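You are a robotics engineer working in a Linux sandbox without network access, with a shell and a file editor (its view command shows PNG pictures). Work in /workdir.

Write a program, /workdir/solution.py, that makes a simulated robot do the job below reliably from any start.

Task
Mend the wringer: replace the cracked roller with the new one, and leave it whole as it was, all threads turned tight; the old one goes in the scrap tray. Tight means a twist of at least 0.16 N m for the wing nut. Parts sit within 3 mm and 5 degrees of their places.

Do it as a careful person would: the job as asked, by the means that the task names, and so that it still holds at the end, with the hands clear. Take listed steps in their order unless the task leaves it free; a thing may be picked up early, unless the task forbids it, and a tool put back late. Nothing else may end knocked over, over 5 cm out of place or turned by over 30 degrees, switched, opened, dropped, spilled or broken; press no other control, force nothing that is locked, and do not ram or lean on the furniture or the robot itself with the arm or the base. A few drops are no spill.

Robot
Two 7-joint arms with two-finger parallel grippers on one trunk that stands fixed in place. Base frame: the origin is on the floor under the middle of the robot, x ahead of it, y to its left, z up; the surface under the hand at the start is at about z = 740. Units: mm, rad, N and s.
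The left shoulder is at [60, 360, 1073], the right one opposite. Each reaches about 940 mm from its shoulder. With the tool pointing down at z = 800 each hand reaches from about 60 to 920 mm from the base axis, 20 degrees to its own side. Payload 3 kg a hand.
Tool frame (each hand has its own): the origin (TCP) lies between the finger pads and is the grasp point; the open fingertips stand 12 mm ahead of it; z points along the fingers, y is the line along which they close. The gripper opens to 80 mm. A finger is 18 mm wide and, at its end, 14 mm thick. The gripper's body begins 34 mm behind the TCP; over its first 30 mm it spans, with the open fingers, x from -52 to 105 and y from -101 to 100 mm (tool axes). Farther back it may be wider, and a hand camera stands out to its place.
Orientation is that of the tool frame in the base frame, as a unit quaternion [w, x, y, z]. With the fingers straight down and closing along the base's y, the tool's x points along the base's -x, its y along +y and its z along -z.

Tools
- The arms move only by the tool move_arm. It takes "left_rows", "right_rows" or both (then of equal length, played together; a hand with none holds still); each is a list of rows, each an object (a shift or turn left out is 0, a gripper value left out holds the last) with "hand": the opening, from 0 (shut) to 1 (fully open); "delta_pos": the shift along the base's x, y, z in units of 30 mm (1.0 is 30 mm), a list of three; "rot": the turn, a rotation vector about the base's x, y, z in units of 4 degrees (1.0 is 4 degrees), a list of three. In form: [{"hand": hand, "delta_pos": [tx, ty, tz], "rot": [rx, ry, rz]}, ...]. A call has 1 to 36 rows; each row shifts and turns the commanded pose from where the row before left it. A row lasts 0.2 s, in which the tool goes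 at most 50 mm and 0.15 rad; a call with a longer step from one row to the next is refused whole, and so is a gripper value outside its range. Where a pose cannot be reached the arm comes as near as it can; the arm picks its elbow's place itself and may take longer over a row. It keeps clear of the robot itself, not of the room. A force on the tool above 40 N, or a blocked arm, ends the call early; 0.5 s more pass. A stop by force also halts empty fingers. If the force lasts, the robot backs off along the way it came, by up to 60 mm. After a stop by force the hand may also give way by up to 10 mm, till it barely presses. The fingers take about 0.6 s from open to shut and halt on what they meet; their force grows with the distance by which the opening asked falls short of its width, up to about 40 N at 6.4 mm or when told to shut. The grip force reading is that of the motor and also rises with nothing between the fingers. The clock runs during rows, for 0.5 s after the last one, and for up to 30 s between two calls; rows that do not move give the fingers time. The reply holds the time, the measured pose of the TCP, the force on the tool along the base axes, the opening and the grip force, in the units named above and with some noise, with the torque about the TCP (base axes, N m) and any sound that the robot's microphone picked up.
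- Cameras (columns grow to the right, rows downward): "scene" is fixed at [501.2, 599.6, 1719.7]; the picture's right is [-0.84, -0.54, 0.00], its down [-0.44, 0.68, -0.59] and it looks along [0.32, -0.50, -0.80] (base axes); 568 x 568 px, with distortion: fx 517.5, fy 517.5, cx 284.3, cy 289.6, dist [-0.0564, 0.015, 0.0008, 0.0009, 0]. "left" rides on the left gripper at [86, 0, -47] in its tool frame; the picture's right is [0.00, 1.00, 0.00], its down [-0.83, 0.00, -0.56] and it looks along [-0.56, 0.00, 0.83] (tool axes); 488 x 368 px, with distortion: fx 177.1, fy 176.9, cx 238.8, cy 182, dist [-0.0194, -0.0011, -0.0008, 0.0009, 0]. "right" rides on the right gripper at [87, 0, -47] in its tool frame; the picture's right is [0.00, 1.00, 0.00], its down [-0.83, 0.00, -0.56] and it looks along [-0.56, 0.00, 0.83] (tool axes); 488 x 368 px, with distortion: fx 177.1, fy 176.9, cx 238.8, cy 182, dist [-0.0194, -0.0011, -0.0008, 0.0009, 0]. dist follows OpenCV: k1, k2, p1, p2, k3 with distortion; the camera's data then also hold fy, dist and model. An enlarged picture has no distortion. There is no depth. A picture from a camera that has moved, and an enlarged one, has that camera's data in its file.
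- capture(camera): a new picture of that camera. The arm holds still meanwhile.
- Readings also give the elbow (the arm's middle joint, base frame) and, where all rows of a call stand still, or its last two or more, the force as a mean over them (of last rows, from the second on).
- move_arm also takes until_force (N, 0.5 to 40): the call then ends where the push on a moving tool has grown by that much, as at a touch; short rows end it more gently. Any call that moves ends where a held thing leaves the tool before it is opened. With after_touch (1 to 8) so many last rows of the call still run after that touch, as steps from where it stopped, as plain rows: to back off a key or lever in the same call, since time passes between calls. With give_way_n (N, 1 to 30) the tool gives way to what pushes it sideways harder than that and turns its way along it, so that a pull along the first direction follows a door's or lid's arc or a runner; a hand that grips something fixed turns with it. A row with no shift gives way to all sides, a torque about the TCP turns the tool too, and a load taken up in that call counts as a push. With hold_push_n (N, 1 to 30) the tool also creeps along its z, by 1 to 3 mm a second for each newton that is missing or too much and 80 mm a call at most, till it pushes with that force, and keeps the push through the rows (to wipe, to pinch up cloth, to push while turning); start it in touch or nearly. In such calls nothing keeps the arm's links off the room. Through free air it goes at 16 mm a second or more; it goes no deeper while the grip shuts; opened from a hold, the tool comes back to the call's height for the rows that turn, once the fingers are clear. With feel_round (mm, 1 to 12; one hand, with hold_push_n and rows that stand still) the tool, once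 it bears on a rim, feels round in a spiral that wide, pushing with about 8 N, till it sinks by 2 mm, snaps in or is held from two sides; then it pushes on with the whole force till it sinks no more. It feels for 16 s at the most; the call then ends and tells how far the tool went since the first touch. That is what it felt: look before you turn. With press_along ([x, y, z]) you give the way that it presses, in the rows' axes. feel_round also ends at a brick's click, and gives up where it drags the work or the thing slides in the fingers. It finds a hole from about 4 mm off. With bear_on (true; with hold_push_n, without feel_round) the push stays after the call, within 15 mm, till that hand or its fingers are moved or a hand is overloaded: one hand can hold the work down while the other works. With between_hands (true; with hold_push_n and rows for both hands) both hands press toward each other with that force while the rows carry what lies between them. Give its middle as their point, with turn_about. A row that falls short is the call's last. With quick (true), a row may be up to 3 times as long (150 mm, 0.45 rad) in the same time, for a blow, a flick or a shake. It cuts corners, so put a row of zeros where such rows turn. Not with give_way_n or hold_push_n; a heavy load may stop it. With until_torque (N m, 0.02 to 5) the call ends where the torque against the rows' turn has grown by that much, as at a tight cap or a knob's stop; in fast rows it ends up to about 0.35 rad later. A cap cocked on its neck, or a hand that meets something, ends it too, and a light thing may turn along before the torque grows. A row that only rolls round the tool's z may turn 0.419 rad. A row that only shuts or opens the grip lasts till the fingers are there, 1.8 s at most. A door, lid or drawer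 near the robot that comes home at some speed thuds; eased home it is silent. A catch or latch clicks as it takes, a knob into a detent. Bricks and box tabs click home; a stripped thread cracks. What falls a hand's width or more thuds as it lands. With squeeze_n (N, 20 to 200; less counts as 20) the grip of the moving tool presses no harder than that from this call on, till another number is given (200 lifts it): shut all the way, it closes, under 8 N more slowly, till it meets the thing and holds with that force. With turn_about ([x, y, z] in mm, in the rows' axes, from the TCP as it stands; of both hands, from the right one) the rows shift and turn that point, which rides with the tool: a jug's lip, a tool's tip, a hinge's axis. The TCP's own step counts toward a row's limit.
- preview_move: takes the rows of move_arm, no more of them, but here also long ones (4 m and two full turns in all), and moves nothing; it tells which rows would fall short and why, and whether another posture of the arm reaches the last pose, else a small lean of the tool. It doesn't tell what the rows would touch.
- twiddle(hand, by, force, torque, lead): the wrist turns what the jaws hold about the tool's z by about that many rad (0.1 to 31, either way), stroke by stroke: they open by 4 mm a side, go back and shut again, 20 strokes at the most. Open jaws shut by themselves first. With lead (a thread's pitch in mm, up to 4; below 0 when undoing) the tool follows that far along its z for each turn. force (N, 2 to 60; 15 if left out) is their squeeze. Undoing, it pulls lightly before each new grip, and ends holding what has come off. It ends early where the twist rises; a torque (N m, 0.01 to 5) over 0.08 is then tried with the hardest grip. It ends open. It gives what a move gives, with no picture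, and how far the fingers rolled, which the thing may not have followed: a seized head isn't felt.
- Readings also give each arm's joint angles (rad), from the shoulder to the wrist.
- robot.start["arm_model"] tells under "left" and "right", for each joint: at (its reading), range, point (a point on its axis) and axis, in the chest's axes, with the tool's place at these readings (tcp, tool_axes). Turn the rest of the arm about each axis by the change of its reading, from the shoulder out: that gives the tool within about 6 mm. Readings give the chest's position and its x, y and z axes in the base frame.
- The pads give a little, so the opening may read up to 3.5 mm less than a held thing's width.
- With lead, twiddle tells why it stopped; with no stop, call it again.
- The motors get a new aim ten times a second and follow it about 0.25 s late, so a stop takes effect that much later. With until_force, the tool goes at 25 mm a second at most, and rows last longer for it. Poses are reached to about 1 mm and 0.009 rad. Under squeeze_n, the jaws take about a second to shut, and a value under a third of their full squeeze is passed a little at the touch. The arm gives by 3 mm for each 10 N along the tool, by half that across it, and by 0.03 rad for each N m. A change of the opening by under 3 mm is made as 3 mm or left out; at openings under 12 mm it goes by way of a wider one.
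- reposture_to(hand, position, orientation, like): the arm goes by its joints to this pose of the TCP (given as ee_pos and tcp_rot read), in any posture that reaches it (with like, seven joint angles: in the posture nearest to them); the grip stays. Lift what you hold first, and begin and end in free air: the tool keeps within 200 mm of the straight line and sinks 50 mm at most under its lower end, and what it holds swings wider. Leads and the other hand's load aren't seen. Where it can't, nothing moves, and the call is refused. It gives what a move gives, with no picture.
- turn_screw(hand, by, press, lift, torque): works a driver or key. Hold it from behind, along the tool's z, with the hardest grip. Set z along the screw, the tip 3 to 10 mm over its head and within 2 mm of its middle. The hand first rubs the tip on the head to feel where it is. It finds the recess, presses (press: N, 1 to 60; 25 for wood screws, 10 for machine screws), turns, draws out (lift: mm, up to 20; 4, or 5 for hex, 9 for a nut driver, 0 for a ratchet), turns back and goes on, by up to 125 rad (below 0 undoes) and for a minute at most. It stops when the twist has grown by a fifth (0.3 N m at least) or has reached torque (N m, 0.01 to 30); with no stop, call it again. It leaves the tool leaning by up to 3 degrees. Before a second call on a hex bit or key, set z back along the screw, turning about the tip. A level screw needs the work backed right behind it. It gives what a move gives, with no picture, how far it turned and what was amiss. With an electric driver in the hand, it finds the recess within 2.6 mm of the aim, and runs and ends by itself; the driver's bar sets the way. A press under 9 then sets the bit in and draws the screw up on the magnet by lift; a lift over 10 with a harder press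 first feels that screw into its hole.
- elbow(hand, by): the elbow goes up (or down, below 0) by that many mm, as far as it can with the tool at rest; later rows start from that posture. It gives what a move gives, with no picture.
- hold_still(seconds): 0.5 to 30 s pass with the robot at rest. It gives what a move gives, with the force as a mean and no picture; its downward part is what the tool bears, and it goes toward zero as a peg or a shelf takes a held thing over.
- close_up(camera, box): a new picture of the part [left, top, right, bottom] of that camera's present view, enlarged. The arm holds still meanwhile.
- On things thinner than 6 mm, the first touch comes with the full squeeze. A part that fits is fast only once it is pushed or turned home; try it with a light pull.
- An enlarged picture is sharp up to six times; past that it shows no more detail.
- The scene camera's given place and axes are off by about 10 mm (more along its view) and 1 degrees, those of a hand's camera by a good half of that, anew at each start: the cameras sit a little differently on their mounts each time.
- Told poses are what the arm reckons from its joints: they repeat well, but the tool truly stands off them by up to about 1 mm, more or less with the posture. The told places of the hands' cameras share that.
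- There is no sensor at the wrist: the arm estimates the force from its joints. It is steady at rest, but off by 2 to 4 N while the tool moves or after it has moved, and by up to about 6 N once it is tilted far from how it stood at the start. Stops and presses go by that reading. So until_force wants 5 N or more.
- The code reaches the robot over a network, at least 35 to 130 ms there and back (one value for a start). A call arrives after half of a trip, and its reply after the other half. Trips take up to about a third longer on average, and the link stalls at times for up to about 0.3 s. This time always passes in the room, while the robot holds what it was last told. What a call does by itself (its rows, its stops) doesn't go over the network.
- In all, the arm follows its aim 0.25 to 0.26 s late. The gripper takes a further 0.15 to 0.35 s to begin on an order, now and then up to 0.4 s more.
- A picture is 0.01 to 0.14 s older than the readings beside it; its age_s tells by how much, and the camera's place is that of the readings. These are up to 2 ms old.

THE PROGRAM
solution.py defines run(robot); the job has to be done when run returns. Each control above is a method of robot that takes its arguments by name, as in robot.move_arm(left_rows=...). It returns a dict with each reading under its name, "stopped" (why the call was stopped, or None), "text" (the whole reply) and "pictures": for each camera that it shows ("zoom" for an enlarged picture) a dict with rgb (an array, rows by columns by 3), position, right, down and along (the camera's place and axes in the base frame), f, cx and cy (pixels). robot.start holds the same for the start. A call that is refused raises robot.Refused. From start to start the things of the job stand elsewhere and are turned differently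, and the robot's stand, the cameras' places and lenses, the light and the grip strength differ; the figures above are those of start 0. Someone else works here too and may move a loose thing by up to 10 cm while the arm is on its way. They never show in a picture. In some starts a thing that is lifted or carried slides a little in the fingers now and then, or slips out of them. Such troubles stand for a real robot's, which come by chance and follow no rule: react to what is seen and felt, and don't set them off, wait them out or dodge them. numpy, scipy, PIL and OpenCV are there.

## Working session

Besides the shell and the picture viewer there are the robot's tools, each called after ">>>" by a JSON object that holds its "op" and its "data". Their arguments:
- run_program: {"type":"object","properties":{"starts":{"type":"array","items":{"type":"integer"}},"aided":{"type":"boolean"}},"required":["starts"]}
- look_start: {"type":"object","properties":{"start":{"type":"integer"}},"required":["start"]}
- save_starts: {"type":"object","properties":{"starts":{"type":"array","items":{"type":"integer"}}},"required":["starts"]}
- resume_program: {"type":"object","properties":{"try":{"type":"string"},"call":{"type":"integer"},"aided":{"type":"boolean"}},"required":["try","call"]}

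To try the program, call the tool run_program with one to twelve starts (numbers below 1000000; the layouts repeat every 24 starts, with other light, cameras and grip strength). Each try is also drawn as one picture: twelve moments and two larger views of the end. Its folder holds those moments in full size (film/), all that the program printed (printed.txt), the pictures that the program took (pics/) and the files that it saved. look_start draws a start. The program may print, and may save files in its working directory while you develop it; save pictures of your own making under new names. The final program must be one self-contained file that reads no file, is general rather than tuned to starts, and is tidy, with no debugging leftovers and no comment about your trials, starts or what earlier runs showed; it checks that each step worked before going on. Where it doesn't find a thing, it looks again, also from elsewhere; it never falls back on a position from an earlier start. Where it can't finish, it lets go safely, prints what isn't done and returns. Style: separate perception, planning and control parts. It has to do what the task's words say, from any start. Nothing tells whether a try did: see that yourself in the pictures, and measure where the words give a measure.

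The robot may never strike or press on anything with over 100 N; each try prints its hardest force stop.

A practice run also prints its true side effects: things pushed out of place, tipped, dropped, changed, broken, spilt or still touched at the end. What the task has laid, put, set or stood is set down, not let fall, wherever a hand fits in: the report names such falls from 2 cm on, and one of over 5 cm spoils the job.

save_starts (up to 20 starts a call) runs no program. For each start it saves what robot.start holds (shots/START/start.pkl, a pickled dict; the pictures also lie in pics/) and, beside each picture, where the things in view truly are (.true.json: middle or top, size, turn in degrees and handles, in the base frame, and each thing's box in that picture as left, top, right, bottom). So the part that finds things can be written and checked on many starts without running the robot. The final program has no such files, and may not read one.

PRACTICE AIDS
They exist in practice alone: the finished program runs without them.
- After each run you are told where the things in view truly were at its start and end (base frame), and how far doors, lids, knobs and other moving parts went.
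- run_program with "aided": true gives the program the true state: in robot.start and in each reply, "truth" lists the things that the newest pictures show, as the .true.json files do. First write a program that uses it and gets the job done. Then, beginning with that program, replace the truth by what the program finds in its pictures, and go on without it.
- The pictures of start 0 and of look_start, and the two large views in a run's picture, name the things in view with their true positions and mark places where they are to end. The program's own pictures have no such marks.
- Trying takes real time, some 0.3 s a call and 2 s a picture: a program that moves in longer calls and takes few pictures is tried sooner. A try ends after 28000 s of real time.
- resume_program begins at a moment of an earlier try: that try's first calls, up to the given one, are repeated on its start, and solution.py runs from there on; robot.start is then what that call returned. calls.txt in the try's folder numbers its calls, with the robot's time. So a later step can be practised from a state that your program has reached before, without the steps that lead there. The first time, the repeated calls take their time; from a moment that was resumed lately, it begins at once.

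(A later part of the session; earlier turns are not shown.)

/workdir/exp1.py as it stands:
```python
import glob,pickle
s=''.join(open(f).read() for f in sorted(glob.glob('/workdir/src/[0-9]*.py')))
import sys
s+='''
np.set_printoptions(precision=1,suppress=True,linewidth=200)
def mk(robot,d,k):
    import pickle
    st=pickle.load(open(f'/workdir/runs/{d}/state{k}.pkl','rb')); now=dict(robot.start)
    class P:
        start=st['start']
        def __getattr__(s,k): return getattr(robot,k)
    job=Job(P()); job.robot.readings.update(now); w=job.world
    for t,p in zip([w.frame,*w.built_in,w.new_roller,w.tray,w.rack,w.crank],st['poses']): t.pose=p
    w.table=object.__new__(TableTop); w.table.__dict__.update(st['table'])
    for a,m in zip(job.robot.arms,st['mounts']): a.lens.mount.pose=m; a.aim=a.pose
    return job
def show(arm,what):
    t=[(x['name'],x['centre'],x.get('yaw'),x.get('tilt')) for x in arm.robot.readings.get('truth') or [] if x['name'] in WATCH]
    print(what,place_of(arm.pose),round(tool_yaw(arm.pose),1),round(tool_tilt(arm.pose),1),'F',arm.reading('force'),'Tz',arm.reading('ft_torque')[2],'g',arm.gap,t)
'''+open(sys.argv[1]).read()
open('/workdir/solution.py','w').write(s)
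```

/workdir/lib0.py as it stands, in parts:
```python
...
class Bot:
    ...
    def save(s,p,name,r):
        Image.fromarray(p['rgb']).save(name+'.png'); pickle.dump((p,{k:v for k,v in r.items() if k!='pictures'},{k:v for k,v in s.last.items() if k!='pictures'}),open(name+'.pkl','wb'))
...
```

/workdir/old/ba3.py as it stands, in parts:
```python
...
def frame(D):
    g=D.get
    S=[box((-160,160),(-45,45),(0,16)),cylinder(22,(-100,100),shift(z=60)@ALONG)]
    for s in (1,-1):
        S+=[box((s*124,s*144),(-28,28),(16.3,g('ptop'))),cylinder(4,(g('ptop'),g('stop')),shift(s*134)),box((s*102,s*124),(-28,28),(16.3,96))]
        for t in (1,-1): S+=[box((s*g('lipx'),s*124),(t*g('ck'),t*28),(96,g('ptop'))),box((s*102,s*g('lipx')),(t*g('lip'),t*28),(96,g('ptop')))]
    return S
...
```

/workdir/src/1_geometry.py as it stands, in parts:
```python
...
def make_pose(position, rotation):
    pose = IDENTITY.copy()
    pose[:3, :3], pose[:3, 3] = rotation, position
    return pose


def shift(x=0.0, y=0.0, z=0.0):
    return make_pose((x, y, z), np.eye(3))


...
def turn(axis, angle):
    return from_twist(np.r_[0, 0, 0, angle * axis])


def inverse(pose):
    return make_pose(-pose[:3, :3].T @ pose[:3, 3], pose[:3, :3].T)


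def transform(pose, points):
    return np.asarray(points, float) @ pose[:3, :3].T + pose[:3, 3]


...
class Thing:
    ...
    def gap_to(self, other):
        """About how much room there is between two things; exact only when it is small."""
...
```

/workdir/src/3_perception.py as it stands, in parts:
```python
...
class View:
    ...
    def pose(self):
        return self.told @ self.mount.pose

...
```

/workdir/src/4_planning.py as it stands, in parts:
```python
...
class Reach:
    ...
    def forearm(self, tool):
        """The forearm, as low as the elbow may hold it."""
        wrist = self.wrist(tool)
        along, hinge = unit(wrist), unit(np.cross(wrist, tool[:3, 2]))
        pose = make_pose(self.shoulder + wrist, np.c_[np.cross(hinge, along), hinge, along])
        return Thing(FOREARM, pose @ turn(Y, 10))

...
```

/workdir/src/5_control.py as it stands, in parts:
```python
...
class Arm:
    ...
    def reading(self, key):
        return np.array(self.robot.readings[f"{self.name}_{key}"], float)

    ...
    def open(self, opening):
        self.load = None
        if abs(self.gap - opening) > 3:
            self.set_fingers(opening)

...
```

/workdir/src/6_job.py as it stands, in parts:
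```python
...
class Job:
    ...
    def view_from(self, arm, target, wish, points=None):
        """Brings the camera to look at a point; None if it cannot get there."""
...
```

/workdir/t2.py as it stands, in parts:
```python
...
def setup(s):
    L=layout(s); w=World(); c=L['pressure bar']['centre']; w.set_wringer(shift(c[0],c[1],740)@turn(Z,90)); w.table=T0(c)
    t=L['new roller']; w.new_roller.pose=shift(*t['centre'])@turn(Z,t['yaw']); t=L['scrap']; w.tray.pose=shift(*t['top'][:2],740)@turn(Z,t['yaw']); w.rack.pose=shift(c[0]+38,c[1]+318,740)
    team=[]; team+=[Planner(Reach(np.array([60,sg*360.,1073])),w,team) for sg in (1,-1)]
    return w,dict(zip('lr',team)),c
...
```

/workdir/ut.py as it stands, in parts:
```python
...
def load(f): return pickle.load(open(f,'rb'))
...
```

View /workdir/runs/037_start104/film.png

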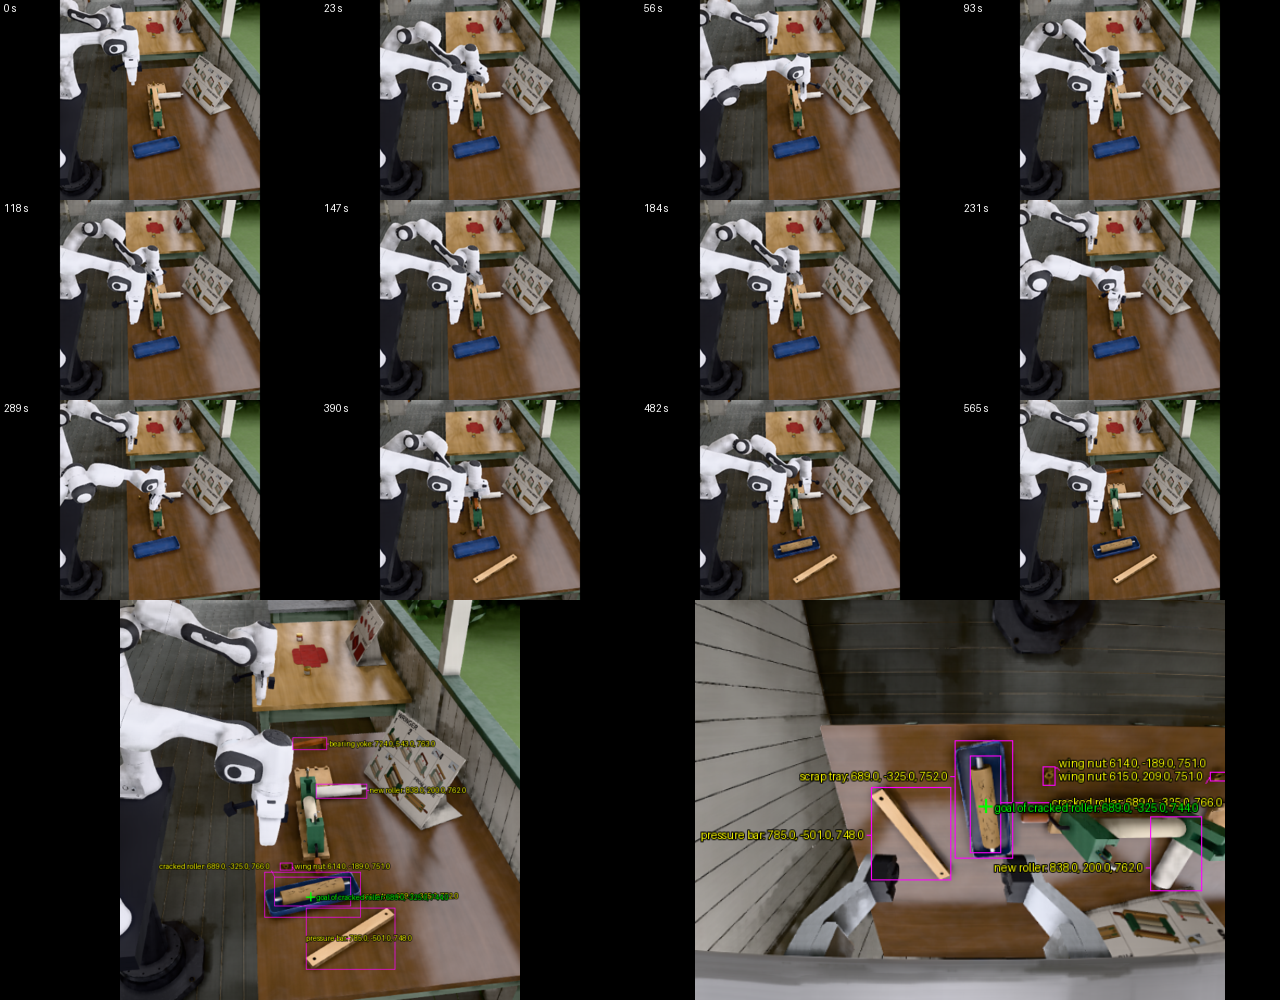

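```bash
cd /workdir; cat e_d.py | head -40; cat > e_e.py <<'EOF'
WATCH=[]
def run(robot):
    import pickle
    job=mk(robot,'037_start104',6); L,R=job.robot.arms; w=job.world
    print(L.pose.round(2),L.reading('joint angles').tolist(),L.reading('elbow'))
    out=[]
    for az,dip,d in ((90,25,420),(50,25,420),(120,30,400)):
        v=job.view_from(R,np.array([740,200,950.]),(az,dip,d))
        if v is not None: out.append((np.clip(np.exp(v.colours)-30,0,255).astype(np.uint8),v.f,v.centre,v.pose))
    pickle.dump((out,L.pose,L.reading('joint angles'),L.reading('elbow'),w.frame.pose,robot.start.get('arm_model')),open('arm.pkl','wb'))
EOF
python3 exp1.py e_e.py
```

```text
WATCH=()
def run(robot):
    import pickle
    job=mk(robot,'022_start24',1); L,R=job.robot.arms
    for a in (L,R): job.send_home(a)
    out=[]
    L.move(shift(560,-20,1190)@turn(Z,-90)@turn(Y,-34)@DOWN@shift(0,0,-200))
    for tool in [shift(560,-260,1130)@turn(Z,a)@DOWN for a in (0,45,90,135,180,-90)]+[shift(540,-170,1180)@turn(X,85)@DOWN]:
        try: R.move(tool)
        except Setback as e: print(e)
        v=L.look(transform(R.pose,[(x,y,z) for x in(-110,110) for y in (-110,110) for z in (12,-200)]))
        out.append((np.clip(np.exp(v.colours)-30,0,255).astype(np.uint8),v.f,v.centre,v.pose,R.pose,R.gap))
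    pickle.dump(out,open('hand.pkl','wb'))
```

>>> {"op": "resume_program", "data": {"try": "037_start104", "call": 275}}

```text
start 104: the program crashed; ended at 504 s after 5 calls; force stops 0; side effects: none; picture: runs/038_start104/film.png
truly, at the start (base frame, mm): new roller middle [838.0, 200.0, 762.0], turned 1.0 degrees; bearing yoke middle [720.0, 0.0, 875.0], turned -90.0 degrees; pressure bar middle [720.0, 0.0, 906.0], turned -90.0 degrees; wing nut middle [720.0, 134.0, 926.0], turned -90.0 degrees; wing nut middle [720.0, -134.0, 926.0], turned -90.0 degrees; cracked roller middle [720.0, 0.0, 844.0], turned -90.0 degrees; scrap top [689.0, -325.0, 744.0], turned 11.0 degrees
truly, at the end (base frame, mm): new roller middle [838.0, 200.0, 762.0], turned 1.0 degrees; bearing yoke middle [724.0, 543.0, 763.0], turned 15.0 degrees; pressure bar middle [785.0, -501.0, 748.0], turned -150.0 degrees; wing nut middle [615.0, 209.0, 751.0], turned 105.0 degrees; wing nut middle [614.0, -189.0, 751.0], turned 0.0 degrees; cracked roller middle [689.0, -325.0, 766.0], turned -169.0 degrees; scrap top [689.0, -325.0, 744.0], turned 11.0 degrees; wringer crank middle [720.0, -18.0, 797.0], turned to -0.0 degrees (shut 0.0, open 360.0); leaflet middle [1137.0, 178.0, 873.0], turned -71.0 degrees
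truly, parts that move: wringer crank turns from 0 (shut) to 360 (open) degrees: 0 at the start, 0 to 0 on the way, -0 at the end
[[  1.    0.    0.1 841.5]
 [  0.   -1.    0.  201.5]
 [  0.1  -0.   -1.  773.2]
 [  0.    0.    0.    1. ]] [-0.049, 1.241, 0.459, 0.967, -0.571, 0.929, -2.697] [ 384.   338.9 1104.9]
Traceback (most recent call last):
  File "solution.py", line 2098, in run
    v=job.view_from(R,np.array([740,200,950.]),(az,dip,d))
  File "solution.py", line 1512, in view_from
    arm.move(*stops, step=25 if arm.load else 42)
    ~~~~~~~~^^^^^^^^^^^^^^^^^^^^^^^^^^^^^^^^^^^^^
  File "solution.py", line 1358, in move
    self.play([*self.reach.path([self.aim, *stops], step, min(step, 8)), stops[-1]])
    ~~~~~~~~~^^^^^^^^^^^^^^^^^^^^^^^^^^^^^^^^^^^^^^^^^^^^^^^^^^^^^^^^^^^^^^^^^^^^^^^
  File "solution.py", line 1345, in play
    raise Setback(stopped or f"the {self.name} hand fell short")
<run_path>.Setback: stopped in row 3 (left hand): the arm was blocked (forearm on something outside); the commanded pose is now the measured one
```

```bash
cd /workdir; cat > t10.py <<'EOF'
exec(open('/workdir/t2.py').read())
st=pickle.load(open('runs/037_start104/state6.pkl','rb')); s=st['start']; m=s['arm_model']['left']
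print({k:np.round(v,2).tolist() for k,v in m.items()})
def fk(m,q,chest=np.array(s['chest position'])):
    T=np.eye(4); out=[]
    for a,p,ax,qq in zip(m['at'],m['point'],m['axis'],q):
        p=np.array(p,float);ax=np.array(ax,float); out.append((transform(T,p)+chest,T[:3,:3]@ax))
        T=T@shift(*p)@turn(ax,np.degrees(qq-a))@shift(*-p)
    return out,transform(T,m['tcp'])+chest,T[:3,:3]@np.array(m['tool_axes']).T
q=[-0.049, 1.241, 0.459, 0.967, -0.571, 0.929, -2.697]
o,tcp,R=fk(m,q)
for x in o: print(x)
print(tcp,R)
w,P,c=setup(8); tool=make_pose(tcp,R); f=P['l'].reach.forearm(tool); print(f.pose,f.gap_to(w.frame))
stud=np.array([720,134,922.]); print('model',transform(inverse(f.pose),stud))
z=o[4][1]; y=o[5][1]; print(z,y)
F5=make_pose(o[5][0],np.c_[np.cross(y,z),y,z]); print('true',transform(inverse(F5),stud), transform(inverse(F5),o[4][0]))
EOF
python3 t10.py
```

```text
Traceback (most recent call last):
  File "/workdir/t10.py", line 3, in <module>
    print({k:np.round(v,2).tolist() for k,v in m.items()})
             ~~~~~~~~^^^^^
numpy._core._exceptions._UFuncOutputCastingError: Cannot cast ufunc 'multiply' output from dtype('float64') to dtype('bool') with casting rule 'same_kind'
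```

View /workdir/runs/038_start104/film.png

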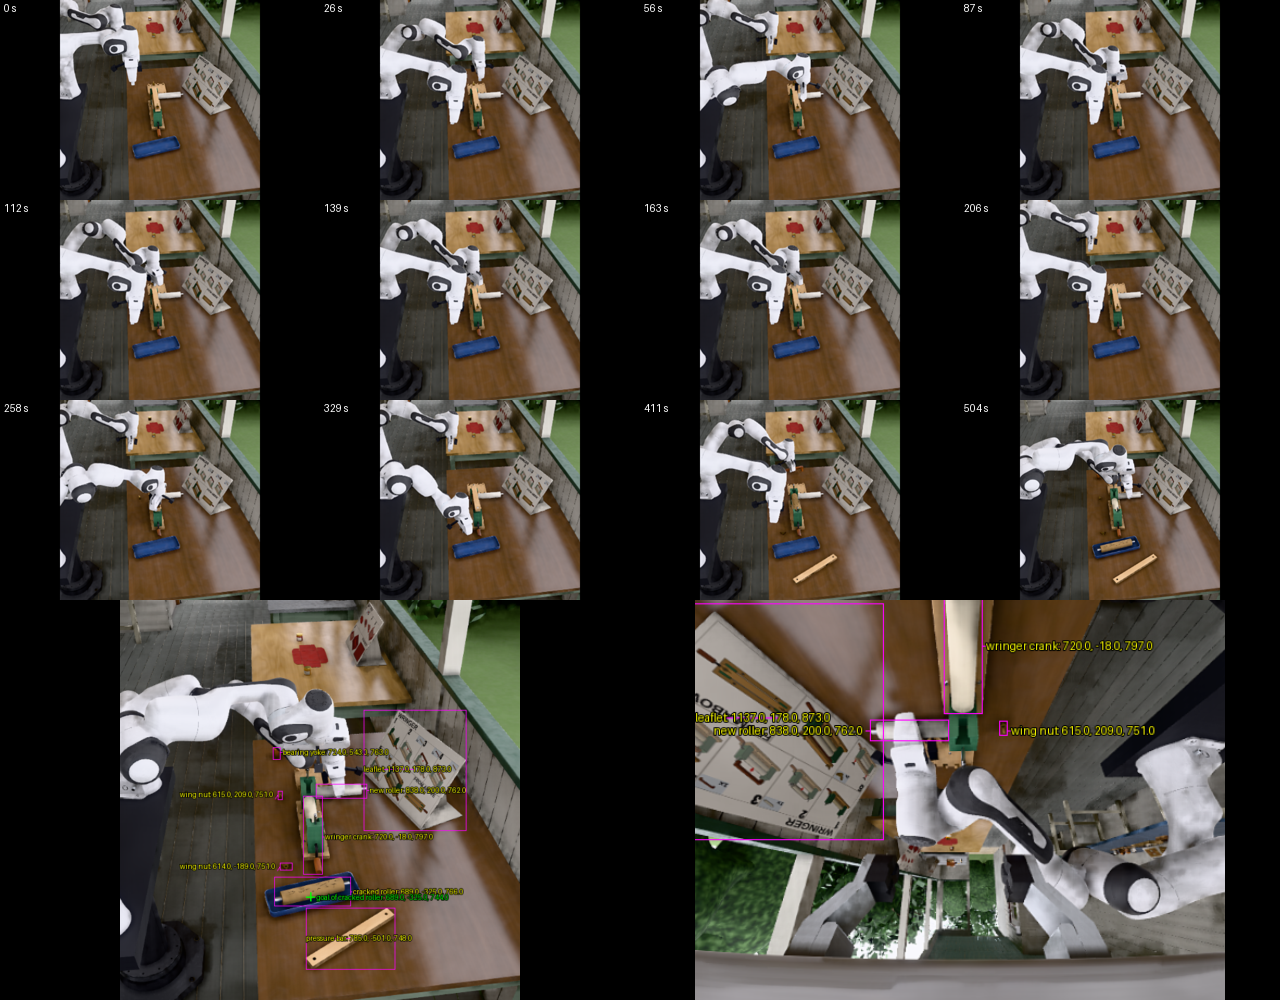

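```bash
cd /workdir; sed -i '3d' t10.py; python3 t10.py; python3 - <<'EOF'
import pickle
st=pickle.load(open('/workdir/runs/037_start104/state6.pkl','rb')); print(st['start']['arm_model']['left'])
EOF
ls runs/038_start104/film | tail -4
```

```text
(array([  60. ,  360. , 1072.9]), array([ 0.,  0., -1.]))
(array([  60. ,  360. , 1072.9]), array([-0.05,  1.  ,  0.  ]))
(array([ 358.57,  374.68, 1175.2 ]), array([-0.94, -0.05, -0.32]))
(array([ 384.29,  339.32, 1105.29]), array([ 0.1 ,  0.9 , -0.42]))
(array([738.47, 237.25, 969.52]), array([-0.79,  0.33,  0.51]))
(array([738.47, 237.25, 969.52]), array([0.41, 0.91, 0.05]))
(array([830.24, 201.7 , 871.99]), array([-0.11, -0.01,  0.99]))
[841.48 202.28 772.63] [[ 0.99  0.02  0.11]
 [ 0.02 -1.    0.01]
 [ 0.11 -0.   -0.99]]
[[ -0.31   0.21   0.93 732.64]
 [  0.09   0.98  -0.19 219.62]
 [ -0.95   0.03  -0.32 968.7 ]
 [  0.     0.     0.     1.  ]] 30.00979696027261
model [ 40.08 -87.7   19.32]
[-0.79  0.33  0.51] [0.41 0.91 0.05]
true [ -23.1  -104.1   -43.48] [ 0.  0. -0.]
{'at': [0.13561, -0.32323, 0.15499, 2.10103, 0.04992, 1.35979, 0.27157], 'range': [[-2.86234, 2.86234], [-1.72788, 1.72788], [-2.86234, 2.86234], [0.10472, 3.03687], [-2.86234, 2.86234], [-0.57596, 3.12414], [-3.64774, 2.07694]], 'point': [[60.0, 360.0, 0.0], [60.0, 360.0, 0.0], [-39.4, 373.6, 299.6], [35.4, 350.5, 325.5], [412.6, 240.9, 325.9], [412.6, 240.9, 325.9], [497.4, 217.3, 218.9]], 'axis': [[0.0, 0.0, -1.0], [0.1352, 0.9908, 0.0], [0.3146, -0.0429, -0.9482], [0.2786, 0.9592, 0.049], [-0.9419, 0.2629, 0.209], [0.2689, 0.9632, 0.0002], [-0.0006, 0.0, 1.0]], 'slides': [False, False, False, False, False, False, False], 'tcp': [497.5, 217.3, 118.9], 'tool_axes': [[-1.0, 0.0007, -0.0006], [0.0007, 1.0, 0.0], [0.0006, 0.0, -1.0]]}
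08_258s.png
09_329s.png
10_411s.png
11_504s.png
```

```bash
cd /workdir; python3 - <<'EOF'
from PIL import Image
import glob
fs=sorted(glob.glob('runs/038_start104/film/*.png')); ims=[Image.open(fs[i]) for i in (4,7)]+[Image.open(sorted(glob.glob('runs/035_start30/film/*.png'))[i]) for i in (1,7)]
print([i.size for i in ims])
W=max(i.size[0] for i in ims);H=max(i.size[1] for i in ims)
M=Image.new('RGB',(2*W,2*H))
for k,i in enumerate(ims): M.paste(i,(k%2*W,k//2*H))
M.save('v/arms.png')
EOF
```

```text
[(640, 400), (640, 400), (640, 400), (640, 400)]
```

View /workdir/v/arms.png

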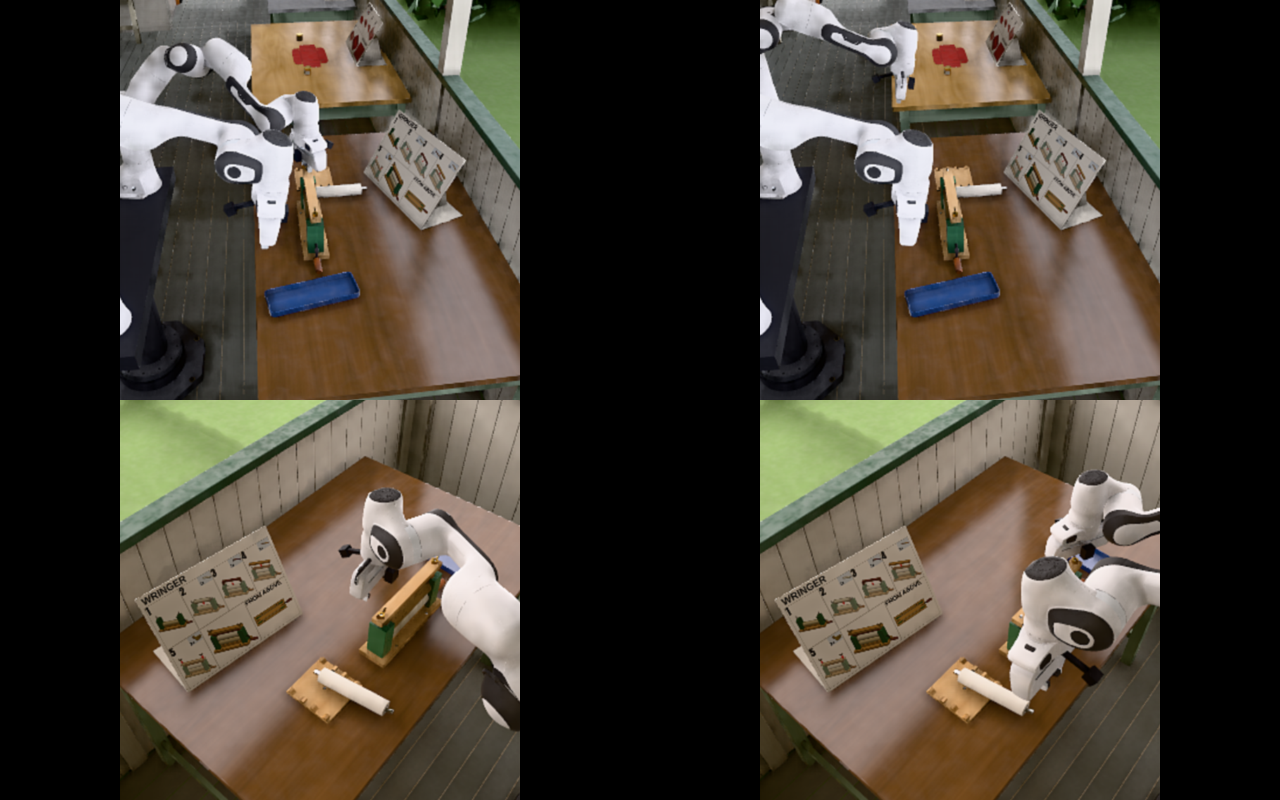

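```bash
cd /workdir; n=$(grep -n "STEP 7" runs/037_start102/log.txt | cut -d: -f1); sed -n "$n,+75p" runs/037_start102/log.txt | grep -vE "sightings \w+ q=0.[0-5]" | sed -E 's/ j7=\S+//; s/ Tz\S+//; s/stopped in row/STOP/' | cut -c1-150; echo; n=$(grep -n "STEP 7" runs/037_start97/log.txt | cut -d: -f1); sed -n "$n,+16p" runs/037_start97/log.txt | sed -E 's/ j7=\S+//; s/ Tz\S+//; s/stopped in row/STOP/' | cut -c1-150; grep -A22 "STEP 4" runs/037_start97/log.txt | tail -9 | cut -c1-150
```

```text
STEP 7 fit the bearing yoke call 290 t=512.4
  .291 t517 r n17 [ 559.6 -400.5 1089.9] y0.0 F[1.1 0.2 1.1] g56.6 
  .292 t518 l n1 [762.5  36.1 914. ] y-89.7 F[-0.2 -1.5  0.9] g44.5 
  .293 t523 l n19 [783.7 580.9 845.9] y-30.3 F[ 1.2 -1.1  2. ] g44.5 
  fit56 confirm yoke q=0.99 [782.8 580.9 762.8|149.8 p0.3 r-0.0] from [783.0 580.9 762.6|149.8 p0.2 r-0.0] n1 0.1s
  .295 t524 l n4 [782.4 580.9 808.4] y-30.3 F[ 0.9 -1.8  0.7] g44.5 
  .296 t527 l n13 [782.5 580.7 777.2] y-30.3 F[ 1.4 -1.   3.2] g44.5 
  .297 t529 l n1 [782.5 580.8 777.4] y-30.3 F[ 1.1 -1.1  2.8] g21.8 
  .298 t532 l n12 [782.8 581.  801.7] y-30.3 F[-1.2 -1.7 -1.2] g21.8 
  fit57 inspect_grip yoke q=0.98 [781.4 580.8 786.3|149.5 p0.2 r-0.1] from [783.0 580.2 787.3|149.7 p0.1 r0.0] n5 0.3s
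  .300 t535 l n36 [748.7 493.1 835. ] y-49.7 F[1.7 2.1 1.6] g0.0 STOP 7 (left hand): the held thing left the tool; the commanded pose is now the measu
Setback (fit the bearing yoke): the bearing yoke slipped out of the fingers.
  .301 t536 l n1 [748.7 493.3 835.1] y-49.7 F[2.2 2.2 1.8] g53.8 
  .302 t538 l n4 [748.4 492.9 879.9] y-49.6 F[-0.6 -0.5  1.8] g53.8 
  .304 t540 l n11 [682.9 496.6 970.2] y-0.1 F[-0.6 -0.6  2.3] g53.8 
  fit62 sightings yoke q=0.95 [792.2 556.8 751.9|129.9 p0.1 r89.0] from [793.3 550.0 752.5|128.0 p0.0 r90.0] n2 0.2s
  .311 t547 l n13 [783.8 589.9 946.2] y-70.2 F[ 1.  -2.9  1.2] g53.8 
  fit70 <genexpr> yoke q=0.94 [792.0 556.7 752.1|129.9 p0.1 r88.4] from [792.2 556.8 751.9|129.9 p0.1 r89.0] n1 0.2s
  .313 t554 l n1 [783.7 589.8 946.2] y-70.2 F[ 1.1 -3.1  1.4] g37.8 
  .314 t559 l n22 [689.2 620.3 819.1] y39.9 F[1.9 1.1 0.8] g37.8 
  fit71 confirm yoke q=0.76 [791.2 556.2 752.3|129.5 p-0.1 r88.8] from [792.0 556.7 753.3|129.9 p0.1 r88.4] n1 0.1s
  .316 t561 l n4 [700.9 631.  783.5] y39.4 F[-0.1 -2.1  1.6] g37.8 
  .317 t564 l n14 [710.  639.8 754.5] y39.5 F[ 0.6 -1.   2.8] g37.8 STOP 14 (left hand): the force on the tool changed by as much as was asked; the co
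  .318 t565 l n2 [711.7 637.3 754.5] y39.5 F[0.6 0.4 1.6] g37.8 
  .319 t567 l n1 [711.6 637.4 754.5] y39.5 F[0.4 0.6 1.3] g16.0 
  .320 t570 l n12 [711.2 637.1 780. ] y39.4 F[ 2.5 -0.5  0.9] g16.0 
  fit72 inspect_grip yoke q=0.92 [793.8 557.1 777.2|129.9 p0.1 r88.3] from [791.3 555.1 777.4|129.5 p0.2 r88.7] n5 0.4s
  .322 t574 l n10 [658.2 611.3 785.5] y74.4 F[-0.4 -1.3  3.3] g16.0 
  fit73 inspect_grip yoke q=0.89 [771.4 592.7 781.9|165.2 p0.3 r89.7] from [771.4 592.6 782.1|164.8 p0.2 r89.6] n5 0.5s
  .324 t575 l n2 [658.2 611.3 785.5] y74.4 F[-0.3 -1.3  3.3] g16.0 
  .325 t579 l n15 [658.2 611.4 755.4] y74.4 F[ 1.4 -0.7  4. ] g16.0 STOP 13 (left hand): the force on the tool changed by as much as was asked; the co
  .326 t580 l n1 [658.1 611.6 755.4] y74.4 F[ 0.5 -0.7  2.9] g28.1 
  .327 t582 l n7 [655.8 602.  766.4] y74.4 F[ 0.  -1.3  0.2] g28.1 
  .328 t584 l n6 [648.  575.1 831.1] y74.4 F[ 1.7 -0.7  1. ] g28.1 
  .330 t588 l n17 [706.7 596.6 971.2] y0.1 F[0.3 0.8 2.3] g28.1 
  fit78 sightings yoke q=0.80 [771.2 588.6 752.5|164.2 p0.3 r89.5] from [772.8 599.7 752.5|164.0 p0.0 rnan] n2 0.2s
  .337 t593 l n5 [706.7 603.2 938.7] y-9.8 F[ 0.  -2.5  1.3] g28.1 
  fit86 <genexpr> yoke q=0.88 [771.4 589.5 752.5|164.1 p0.3 r85.9] from [771.2 588.6 752.5|164.2 p0.3 r89.5] n1 0.1s
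  .339 t597 l n1 [706.6 603.2 938.6] y-9.8 F[ 0.  -2.6  1.3] g37.8 
  .340 t601 l n19 [667.6 642.9 827.8] y-106.1 F[ 0.5 -0.1  2.3] g37.8 
  fit87 confirm yoke q=0.67 [773.6 594.7 754.4|164.7 p-0.4 r86.6] from [771.4 589.5 754.7|164.1 p0.3 r85.9] n1 0.1s
  .342 t603 l n4 [665.1 631.4 792.1] y-105.1 F[-0.7  0.2  3.8] g37.8 
  .343 t605 l n13 [663.6 625.3 778.3] y-104.9 F[0.  0.2 3. ] g37.8 STOP 9 (left hand): the force on the tool changed by as much as was asked; the comm
Setback (fit the bearing yoke): the fingers met something beside the bearing yoke.
  .344 t606 l n1 [663.6 625.2 778.2] y-104.9 F[-0.1  0.1  2.5] g53.8 
  .345 t608 l n5 [667.5 644.5 818. ] y-105.3 F[ 1.3 -1.8  1.5] g53.8 
  .346 t612 l n1 [667.6 644.5 818. ] y-105.3 F[ 1.2 -1.8  1.6] g37.8 
  .347 t613 l n4 [668.  648.8 826.5] y-105.3 F[ 0.4 -1.4  1.2] g37.8 
  fit88 confirm yoke q=0.82 [773.4 595.3 754.8|164.8 p-0.3 r87.8] from [773.6 594.7 754.4|164.7 p-0.4 r86.6] n1 0.1s
  .349 t615 l n4 [664.3 633.  792.9] y-105.4 F[0.1 0.6 2.6] g37.8 
  .350 t617 l n13 [663.  626.1 778.5] y-105.3 F[-0.2  0.6  2.3] g37.8 STOP 10 (left hand): the force on the tool changed by as much as was asked; the 
Setback (fit the bearing yoke): the fingers met something beside the bearing yoke.
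  .351 t618 l n1 [663.1 626.1 778.5] y-105.3 F[-0.2  0.1  2.4] g53.8 
  .352 t620 l n5 [667.3 646.7 817.9] y-105.3 F[-1.4 -1.   0.4] g53.8 

STEP 7 fit the bearing yoke call 284 t=510.5
  .285 t515 l n16 [ 559.3  401.1 1090.3] y-0.0 F[-0.1 -0.7 -1.8] g56.5 
  .286 t516 r n1 [ 709.1 -179.7 1005.2] y84.9 F[0.4 0.5 0.1] g44.3 
  .287 t520 r n14 [ 785.5 -393.9  849. ] y14.9 F[ 1.9 -1.   2.2] g44.3 
  fit55 confirm yoke q=0.97 [785.0 -393.8 765.9|15.0 p-0.2 r0.2] from [784.8 -394.0 765.2|15.0 p-0.1 r-0.0] n1 0.1s
  .289 t521 r n4 [ 784.8 -393.9  811.8] y15.1 F[0.3 1.3 0.4] g44.3 
  .290 t523 r n13 [ 785.9 -394.3  798.2] y15.1 F[0.3 1.6 0.5] g44.3 STOP 7 (right hand): the force on the tool changed by as much as was asked; the co
Setback (fit the bearing yoke): the fingers met something beside the bearing yoke.
  .291 t524 r n1 [ 784.9 -393.9  798.2] y15.1 F[0.6 0.4 1.6] g54.4 
  .292 t526 r n4 [ 785.2 -394.   843.4] y15.1 F[1.6 0.3 0.9] g54.4 
  .293 t527 r n1 [ 785.2 -394.   843.3] y15.1 F[1.7 0.4 1. ] g44.3 
  .294 t528 r n4 [ 808.2 -387.2  849.4] y15.1 F[ 0.4 -0.3  1.6] g44.3 
  fit56 confirm yoke q=0.31 [787.7 -389.7 766.2|15.7 p-0.1 r0.2] from [785.0 -393.8 765.9|15.0 p-0.2 r0.2] n1 0.1s
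  .297 t530 r n7 [ 713.6 -388.9  971.4] y0.2 F[ 1.2 -0.8  0.9] g44.3 
  fit57 sightings yoke q=0.88 [711.0 -434.5 764.9|15.7 p-0.1 r0.1] from [710.0 -437.4 764.2|16.0 p0.0 r0.0] n1 0.1s
  fit58 sightings yoke q=0.48 [710.6 -451.5 755.5|-164.3 p0.5 r88.8] from [710.0 -437.4 754.2|16.0 p0.0 rnan] n2 0.1s
  fit59 sightings yoke q=0.56 [713.6 -441.2 766.7|15.5 p-1.4 r2.6] from [710.0 -437.4 764.2|16.0 p0.0 r0.0] n2 0.2s
  .234 t422 r n6 [ 784.4 -392.8  848.6] y14.9 F[ 0.3 -0.3 -0.4] Tz0.19 g33.8 j7=-0.37 
  fit42 confirm yoke q=0.97 [784.8 -394.0 765.2|15.0 p-0.1 r-0.0] from [784.7 -393.6 764.2|15.0 p0.0 r0.0] n1 0.1s
   done [784.8 -394.0 765.2|15.0 p-0.1 r-0.0] truth []
STEP 5 put the cracked roller in the scrap tray call 235 t=422.4
  .237 t425 r n8 [ 727.4 -265.2  943.6] y-0.2 F[ 0.3 -0.6  0.4] Tz0.25 g33.8 j7=0.08 
  fit43 revisit tray q=0.86 [789.5 -267.6 739.4|19.3 p0.7 r0.6] from [785.4 -269.7 740.2|18.5 p0.7 r0.3] n1 0.1s
  .239 t431 r n1 [ 727.4 -265.4  943.5] y-0.2 F[-0.2 -0.8  0.2] Tz0.24 g65.9 j7=0.08 
  .240 t435 r n17 [719.5  11.8 915.7] y90.2 F[0.4 0.9 0.2] Tz0.26 g65.9 j7=-0.99 
  fit44 confirm roller q=0.93 [721.2 -1.6 845.7|90.0 p0.3 r0.0] from [720.0 -1.1 845.2|90.0 p-0.1 r0.0] n1 0.1s
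```

```bash
cd /workdir; python3 - <<'EOF'
from PIL import Image
fs=[f'runs/037_start102/fit{n}.jpg' for n in (71,86,87,88)]
ims=[Image.open(f) for f in fs]; print([i.size for i in ims])
M=Image.new('RGB',(1470,740))
M.paste(ims[0],(0,0)); M.paste(ims[1],(490,0)); M.paste(ims[2],(0,370)); M.paste(ims[3],(490,370))
M.save('v/y.png')
EOF
grep -E "confirm yoke|STOP|stopped in row" runs/037_start102/log.txt | tail -18 | cut -c1-130
```

```text
[(488, 372), (976, 372), (488, 372), (488, 372)]
  fit87 confirm yoke q=0.67 [773.6 594.7 754.4|164.7 p-0.4 r86.6] from [771.4 589.5 754.7|164.1 p0.3 r85.9] n1 0.1s
  .343 t605 l n13 [663.6 625.3 778.3] y-104.9 F[0.  0.2 3. ] Tz-0.06 g37.8 j7=-2.41 stopped in row 9 (left hand): the force on the
  fit88 confirm yoke q=0.82 [773.4 595.3 754.8|164.8 p-0.3 r87.8] from [773.6 594.7 754.4|164.7 p-0.4 r86.6] n1 0.1s
  .350 t617 l n13 [663.  626.1 778.5] y-105.3 F[-0.2  0.6  2.3] Tz0.00 g37.8 j7=-2.42 stopped in row 10 (left hand): the force on 
  fit89 confirm yoke q=0.80 [773.5 595.2 754.9|164.6 p-0.2 r88.4] from [773.4 595.3 754.8|164.8 p-0.3 r87.8] n1 0.1s
  .357 t629 l n13 [662.5 625.8 778.7] y-105.3 F[-0.6  1.4  2.9] Tz-0.03 g37.8 j7=-2.41 stopped in row 8 (left hand): the force on 
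  fit90 confirm yoke q=0.86 [773.5 595.6 755.0|164.6 p-0.1 r88.9] from [773.5 595.2 754.9|164.6 p-0.2 r88.4] n1 0.1s
  .364 t641 l n14 [663.3 626.5 778.5] y-105.6 F[-0.5  1.1  1.9] Tz0.00 g37.8 j7=-2.42 stopped in row 10 (left hand): the force on 
  fit91 confirm yoke q=0.86 [774.3 595.6 755.6|164.4 p-0.0 r89.2] from [773.5 595.6 755.0|164.6 p-0.1 r88.9] n1 0.1s
  .371 t653 l n13 [663.9 626.5 778.5] y-105.6 F[-0.6 -0.2  3. ] Tz-0.01 g37.8 j7=-2.41 stopped in row 10 (left hand): the force on
  fit92 confirm yoke q=0.86 [774.8 596.3 756.0|164.5 p-0.0 r89.7] from [774.3 595.6 755.6|164.4 p-0.0 r89.2] n1 0.1s
  .378 t665 l n13 [664.3 627.2 778.8] y-105.5 F[ 1.1 -0.5  4.6] Tz-0.02 g37.8 j7=-2.41 stopped in row 9 (left hand): the force on 
  fit93 confirm yoke q=0.86 [774.9 596.6 756.3|164.6 p-0.1 r89.8] from [774.8 596.3 756.0|164.5 p-0.0 r89.7] n1 0.1s
  .385 t678 l n15 [665.4 629.  778.7] y-105.4 F[-0.7  1.2  2.6] Tz0.10 g37.8 j7=-2.41 stopped in row 10 (left hand): the force on 
  fit94 confirm yoke q=0.88 [775.2 596.4 756.6|164.5 p-0.1 r89.6] from [774.9 596.6 756.3|164.6 p-0.1 r89.8] n1 0.1s
  .392 t690 l n15 [665.2 628.8 778.7] y-105.4 F[-0.4  1.1  4.5] Tz-0.09 g37.8 j7=-2.41 stopped in row 9 (left hand): the force on 
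  fit95 confirm yoke q=0.88 [775.7 596.4 756.8|164.5 p-0.1 r89.5] from [775.2 596.4 756.6|164.5 p-0.1 r89.6] n1 0.1s
  .399 t702 l n15 [665.4 628.2 778.6] y-105.4 F[-1.5 -0.2  1.6] Tz0.00 g37.8 j7=-2.41 stopped in row 9 (left hand): the force on t
```

View /workdir/v/y.png

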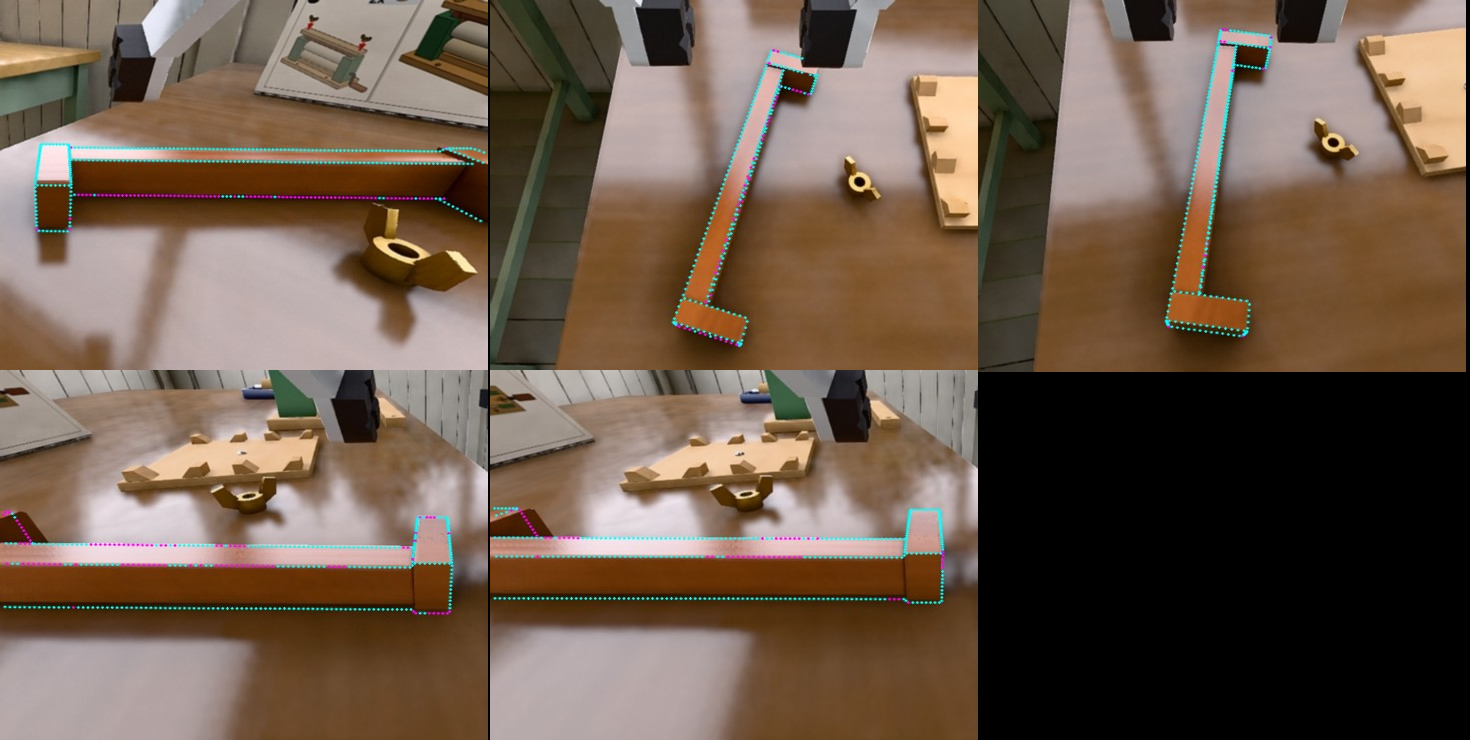

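```bash
cd /workdir; f() { sed -E 's/ j7=\S+//; s/stopped in row/STOP/; s/the force on the tool changed.*/touch/; s/ n[0-9]+ [0-9.]+s$//' | grep -vE "sightings \w+ q=0.[0-5]" | cut -c1-150; }; grep CAL runs/037_start100/log.txt; n=$(grep -n "STEP 9" runs/037_start100/log.txt | cut -d: -f1); sed -n "$n,+50p" runs/037_start100/log.txt | f; grep -A6 "STEP 1 " runs/037_start100/log.txt | f
```

```text
CAL q=0.87 [768.4 -0.4 739.1|89.9 p0.0 r0.0] [5.63, -3.06, -1.92, -0.41, 0.05, 0.04]
CAL q=0.84 [769.8 0.0 739.0|89.8 p0.1 r-0.0] [-3.6, 4.05, 6.22, -0.37, -0.12, 0.03]
STEP 9 screw on the left wing nut call 367 t=670.0
  .368 t675 r n17 [ 559.9 -400.6 1089.6] y-0.0 F[-0.2  1.6  0.1] Tz0.22 g45.8 
  .369 t676 l n1 [ 758.5  173.3 1012. ] y-85.0 F[-0.3 -1.1  0. ] Tz-0.07 g40.0 
  .370 t678 l n9 [663.9 201.5 821.4] y-59.7 F[ 0.4 -3.   1. ] Tz-0.06 g40.0 
  fit66 confirm nut q=0.93 [663.9 201.7 749.7|-59.7 p-0.0 r-0.0] from [664.1 201.7 749.5|-59.6 p-0.0 r0.0]
  .372 t680 l n4 [664.1 201.1 783.7] y-59.8 F[-2.7  0.   1.6] Tz-0.13 g40.0 
  .373 t684 l n15 [663.8 201.3 752. ] y-59.8 F[-1.5 -0.4  1.7] Tz-0.07 g40.0 STOP 15 (left hand): touch
  .374 t685 l n2 [664.6 201.8 751.9] y-59.8 F[-0.8 -2.4  0.4] Tz-0.11 g40.0 
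  .375 t686 l n1 [664.4 201.8 752.4] y-59.8 F[-1.1 -0.5  1.3] Tz-0.17 g17.0 
  .376 t689 l n12 [664.1 202.1 777.1] y-59.8 F[-0.5 -1.3 -0.2] Tz-0.16 g17.0 
  fit67 inspect_grip nut q=0.93 [664.0 201.2 774.8|-59.6 p0.5 r-0.2] from [663.9 201.2 774.4|-59.7 p-0.0 r0.0]
  .378 t698 l n34 [768.7 133.4 952. ] y72.0 F[-0.8 -0.1  0. ] Tz-0.09 g17.0 
  fit68 inspect_grip nut q=0.96 [767.9 134.5 949.6|72.3 p0.1 r0.0] from [767.7 134.1 949.9|72.2 p0.0 r0.0]
  .380 t699 l n2 [768.5 133.4 952.8] y72.6 F[-1.  -1.1  0. ] Tz-0.08 g17.0 
  .381 t702 l n14 [768.7 133.2 934. ] y72.6 F[ 0.  -0.9  2.5] Tz-0.08 g16.0 STOP 9 (left hand): touch
  .382 t709 l n35 [768.4 133.3 934.1] y162.1 F[-0.2 -1.   3.5] Tz-0.08 g16.0 
  .383 t710 l n2 [768.7 132.9 936.9] y162.3 F[-1.  -0.8  0.1] Tz-0.08 g16.0 
Setback (screw on the left wing nut): the thread of the left wing nut did not catch.
  .384 t712 l n4 [768.6 132.9 967.5] y162.3 F[ 2.  -0.9 -0.1] Tz-0.11 g16.0 
  .385 t713 r n1 [ 560.  -400.4 1089.6] y-0.0 F[ 0.9  2.1 -0.3] Tz0.12 g53.8 
  .386 t722 l n36 [768.8 133.2 953.4] y72.0 F[0.8 1.4 0.5] Tz-0.10 g16.0 
  .387 t722 l n1 [768.8 133.3 953.4] y72.0 F[0.8 1.4 0.3] Tz-0.10 g16.0 
  fit69 inspect_grip nut q=0.98 [770.3 139.6 951.0|48.1 p-1.4 r-0.1] from [768.5 134.3 951.0|72.1 p0.1 r0.0]
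  .389 t724 l n5 [769.2 126.9 952.8] y96.0 F[-0.3 -0.7 -0.2] Tz-0.11 g16.0 
  .390 t726 l n14 [770.1 127.7 933.9] y96.0 F[ 2.  -1.3 -4.3] Tz-0.13 g16.0 STOP 7 (left hand): touch
  .391 t734 l n35 [774.8 133.8 935.4] y-173.5 F[ 4.2  1.1 -0.3] Tz-0.21 g16.0 
  .392 t735 l n2 [774.2 133.7 938.4] y-173.2 F[ 0.4 -0.1  0.1] Tz-0.25 g16.0 
Setback (screw on the left wing nut): the thread of the left wing nut did not catch.
  .393 t736 l n4 [773.9 133.8 968.6] y-173.2 F[1.  0.1 0.6] Tz-0.21 g16.0 
  .394 t745 l n34 [767.8 127.5 955.2] y72.2 F[0.4 0.  0.2] Tz-0.12 g16.0 
  fit70 inspect_grip nut q=0.98 [769.6 134.7 952.6|49.4 p-0.1 r-0.1] from [769.4 134.0 952.8|48.3 p-0.2 r0.1]
  .396 t746 l n2 [768.  127.6 953.8] y71.3 F[ 0.4 -0.9 -0.2] Tz-0.18 g16.0 
  .397 t748 l n14 [767.7 127.4 934. ] y71.3 F[-0.6 -0.5  1.9] Tz0.01 g16.0 STOP 10 (left hand): touch
  .398 t756 l n35 [775.6 131.4 933.2] y161.6 F[ 3.4 -1.5  1. ] Tz-0.10 g16.0 
  .399 t757 l n2 [775.6 131.4 933.2] y161.6 F[ 5.9 -1.8 -5.9] Tz-0.10 g16.0 
  .400 t758 l n1 [775.6 131.4 933.2] y161.6 F[ 3.6 -0.8  0.7] Tz-0.11 g16.0 
  .401 t760 l n1 [775.7 131.4 933.2] y161.6 F[-1.1 -0.1  1.1] Tz-0.11 g54.1 
  .402 t761 l n4 [774.4 131.9 972.8] y161.6 F[-1.7 -0.2 -0.5] Tz-0.26 g54.1 
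  .403 t764 l n9 [768.4 133.7 984.2] y-152.7 F[-0.8  1.   0.1] Tz-0.16 g54.1 
  .405 t766 l n8 [768.2 133.5 984.2] y27.4 F[-1.8 -1.4  1. ] Tz-0.19 g54.1 
  fit71 take_hold nut q=0.95 [769.0 133.4 931.4|141.6 p-0.0 r0.1] from [768.8 133.5 930.6|138.8 p0.0 r0.0]
  .407 t770 l n10 [768.7 133.5 960.5] y-38.7 F[-1.   0.   1.8] Tz-0.09 g54.1 
  .408 t773 l n13 [768.6 133.  928.7] y-38.6 F[ 0.3 -1.6  2.3] Tz0.04 g54.1 
  .409 t775 l n1 [769.2 133.6 928.9] y-38.5 F[2.8 0.3 1.9] Tz0.03 g17.3 
  .410 t776 l n5 [770.2 133.5 928.6] y-152.5 F[ 3.  -3.8  0.3] Tz-0.14 g17.3 
  .411 t778 l n1 [770.2 133.4 928.6] y-152.5 F[-2.8 -2.9  0.4] Tz-0.12 g54.1 
  .412 t780 l n8 [767.9 133.1 928.2] y27.8 F[-1.6 -0.6  2.2] Tz-0.18 g54.1 
  .413 t781 l n1 [768.3 133.2 928.2] y27.3 F[-0.7 -0.9  2. ] Tz-0.16 g54.1 
  .414 t782 l n1 [768.6 133.  928.4] y27.3 F[ 1.4 -0.5 -0.7] Tz-0.12 g17.3 
  .415 t784 l n8 [770.6 133.9 927.9] y-152.8 F[ 7.3 -0.4  1.4] Tz-0.09 g17.3 
  .416 t786 l n1 [770.6 133.8 927.9] y-152.9 F[-1.8 -0.2  1.1] Tz-0.14 g54.1 
STEP 1 take off the left wing nut call 46 t=64.8
  .47 t74 l n1 [ 560.3  399.8 1090.7] y0.1 F[-0.4 -0.6  0.4] Tz0.06 g54.1 
  .48 t77 l n12 [769.7 133.7 983.2] y27.1 F[-1.   0.1 -0.4] Tz0.03 g54.1 
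  .50 t79 l n8 [770.4 133.5 984.3] y-153.1 F[-0.6 -2.1 -0.6] Tz-0.11 g54.1 
  fit27 take_hold nut q=0.99 [768.8 133.5 925.2|89.0 p0.0 r0.2] from [769.5 133.7 925.1|89.9 p0.0 r0.0]
  .52 t83 l n9 [769.6 133.  960.1] y-90.6 F[-0.6 -0.3  2.3] Tz-0.06 g54.1 
  .53 t86 l n13 [769.2 133.4 928.6] y-90.8 F[0.1 0.4 0. ] Tz0.00 g54.1 
```

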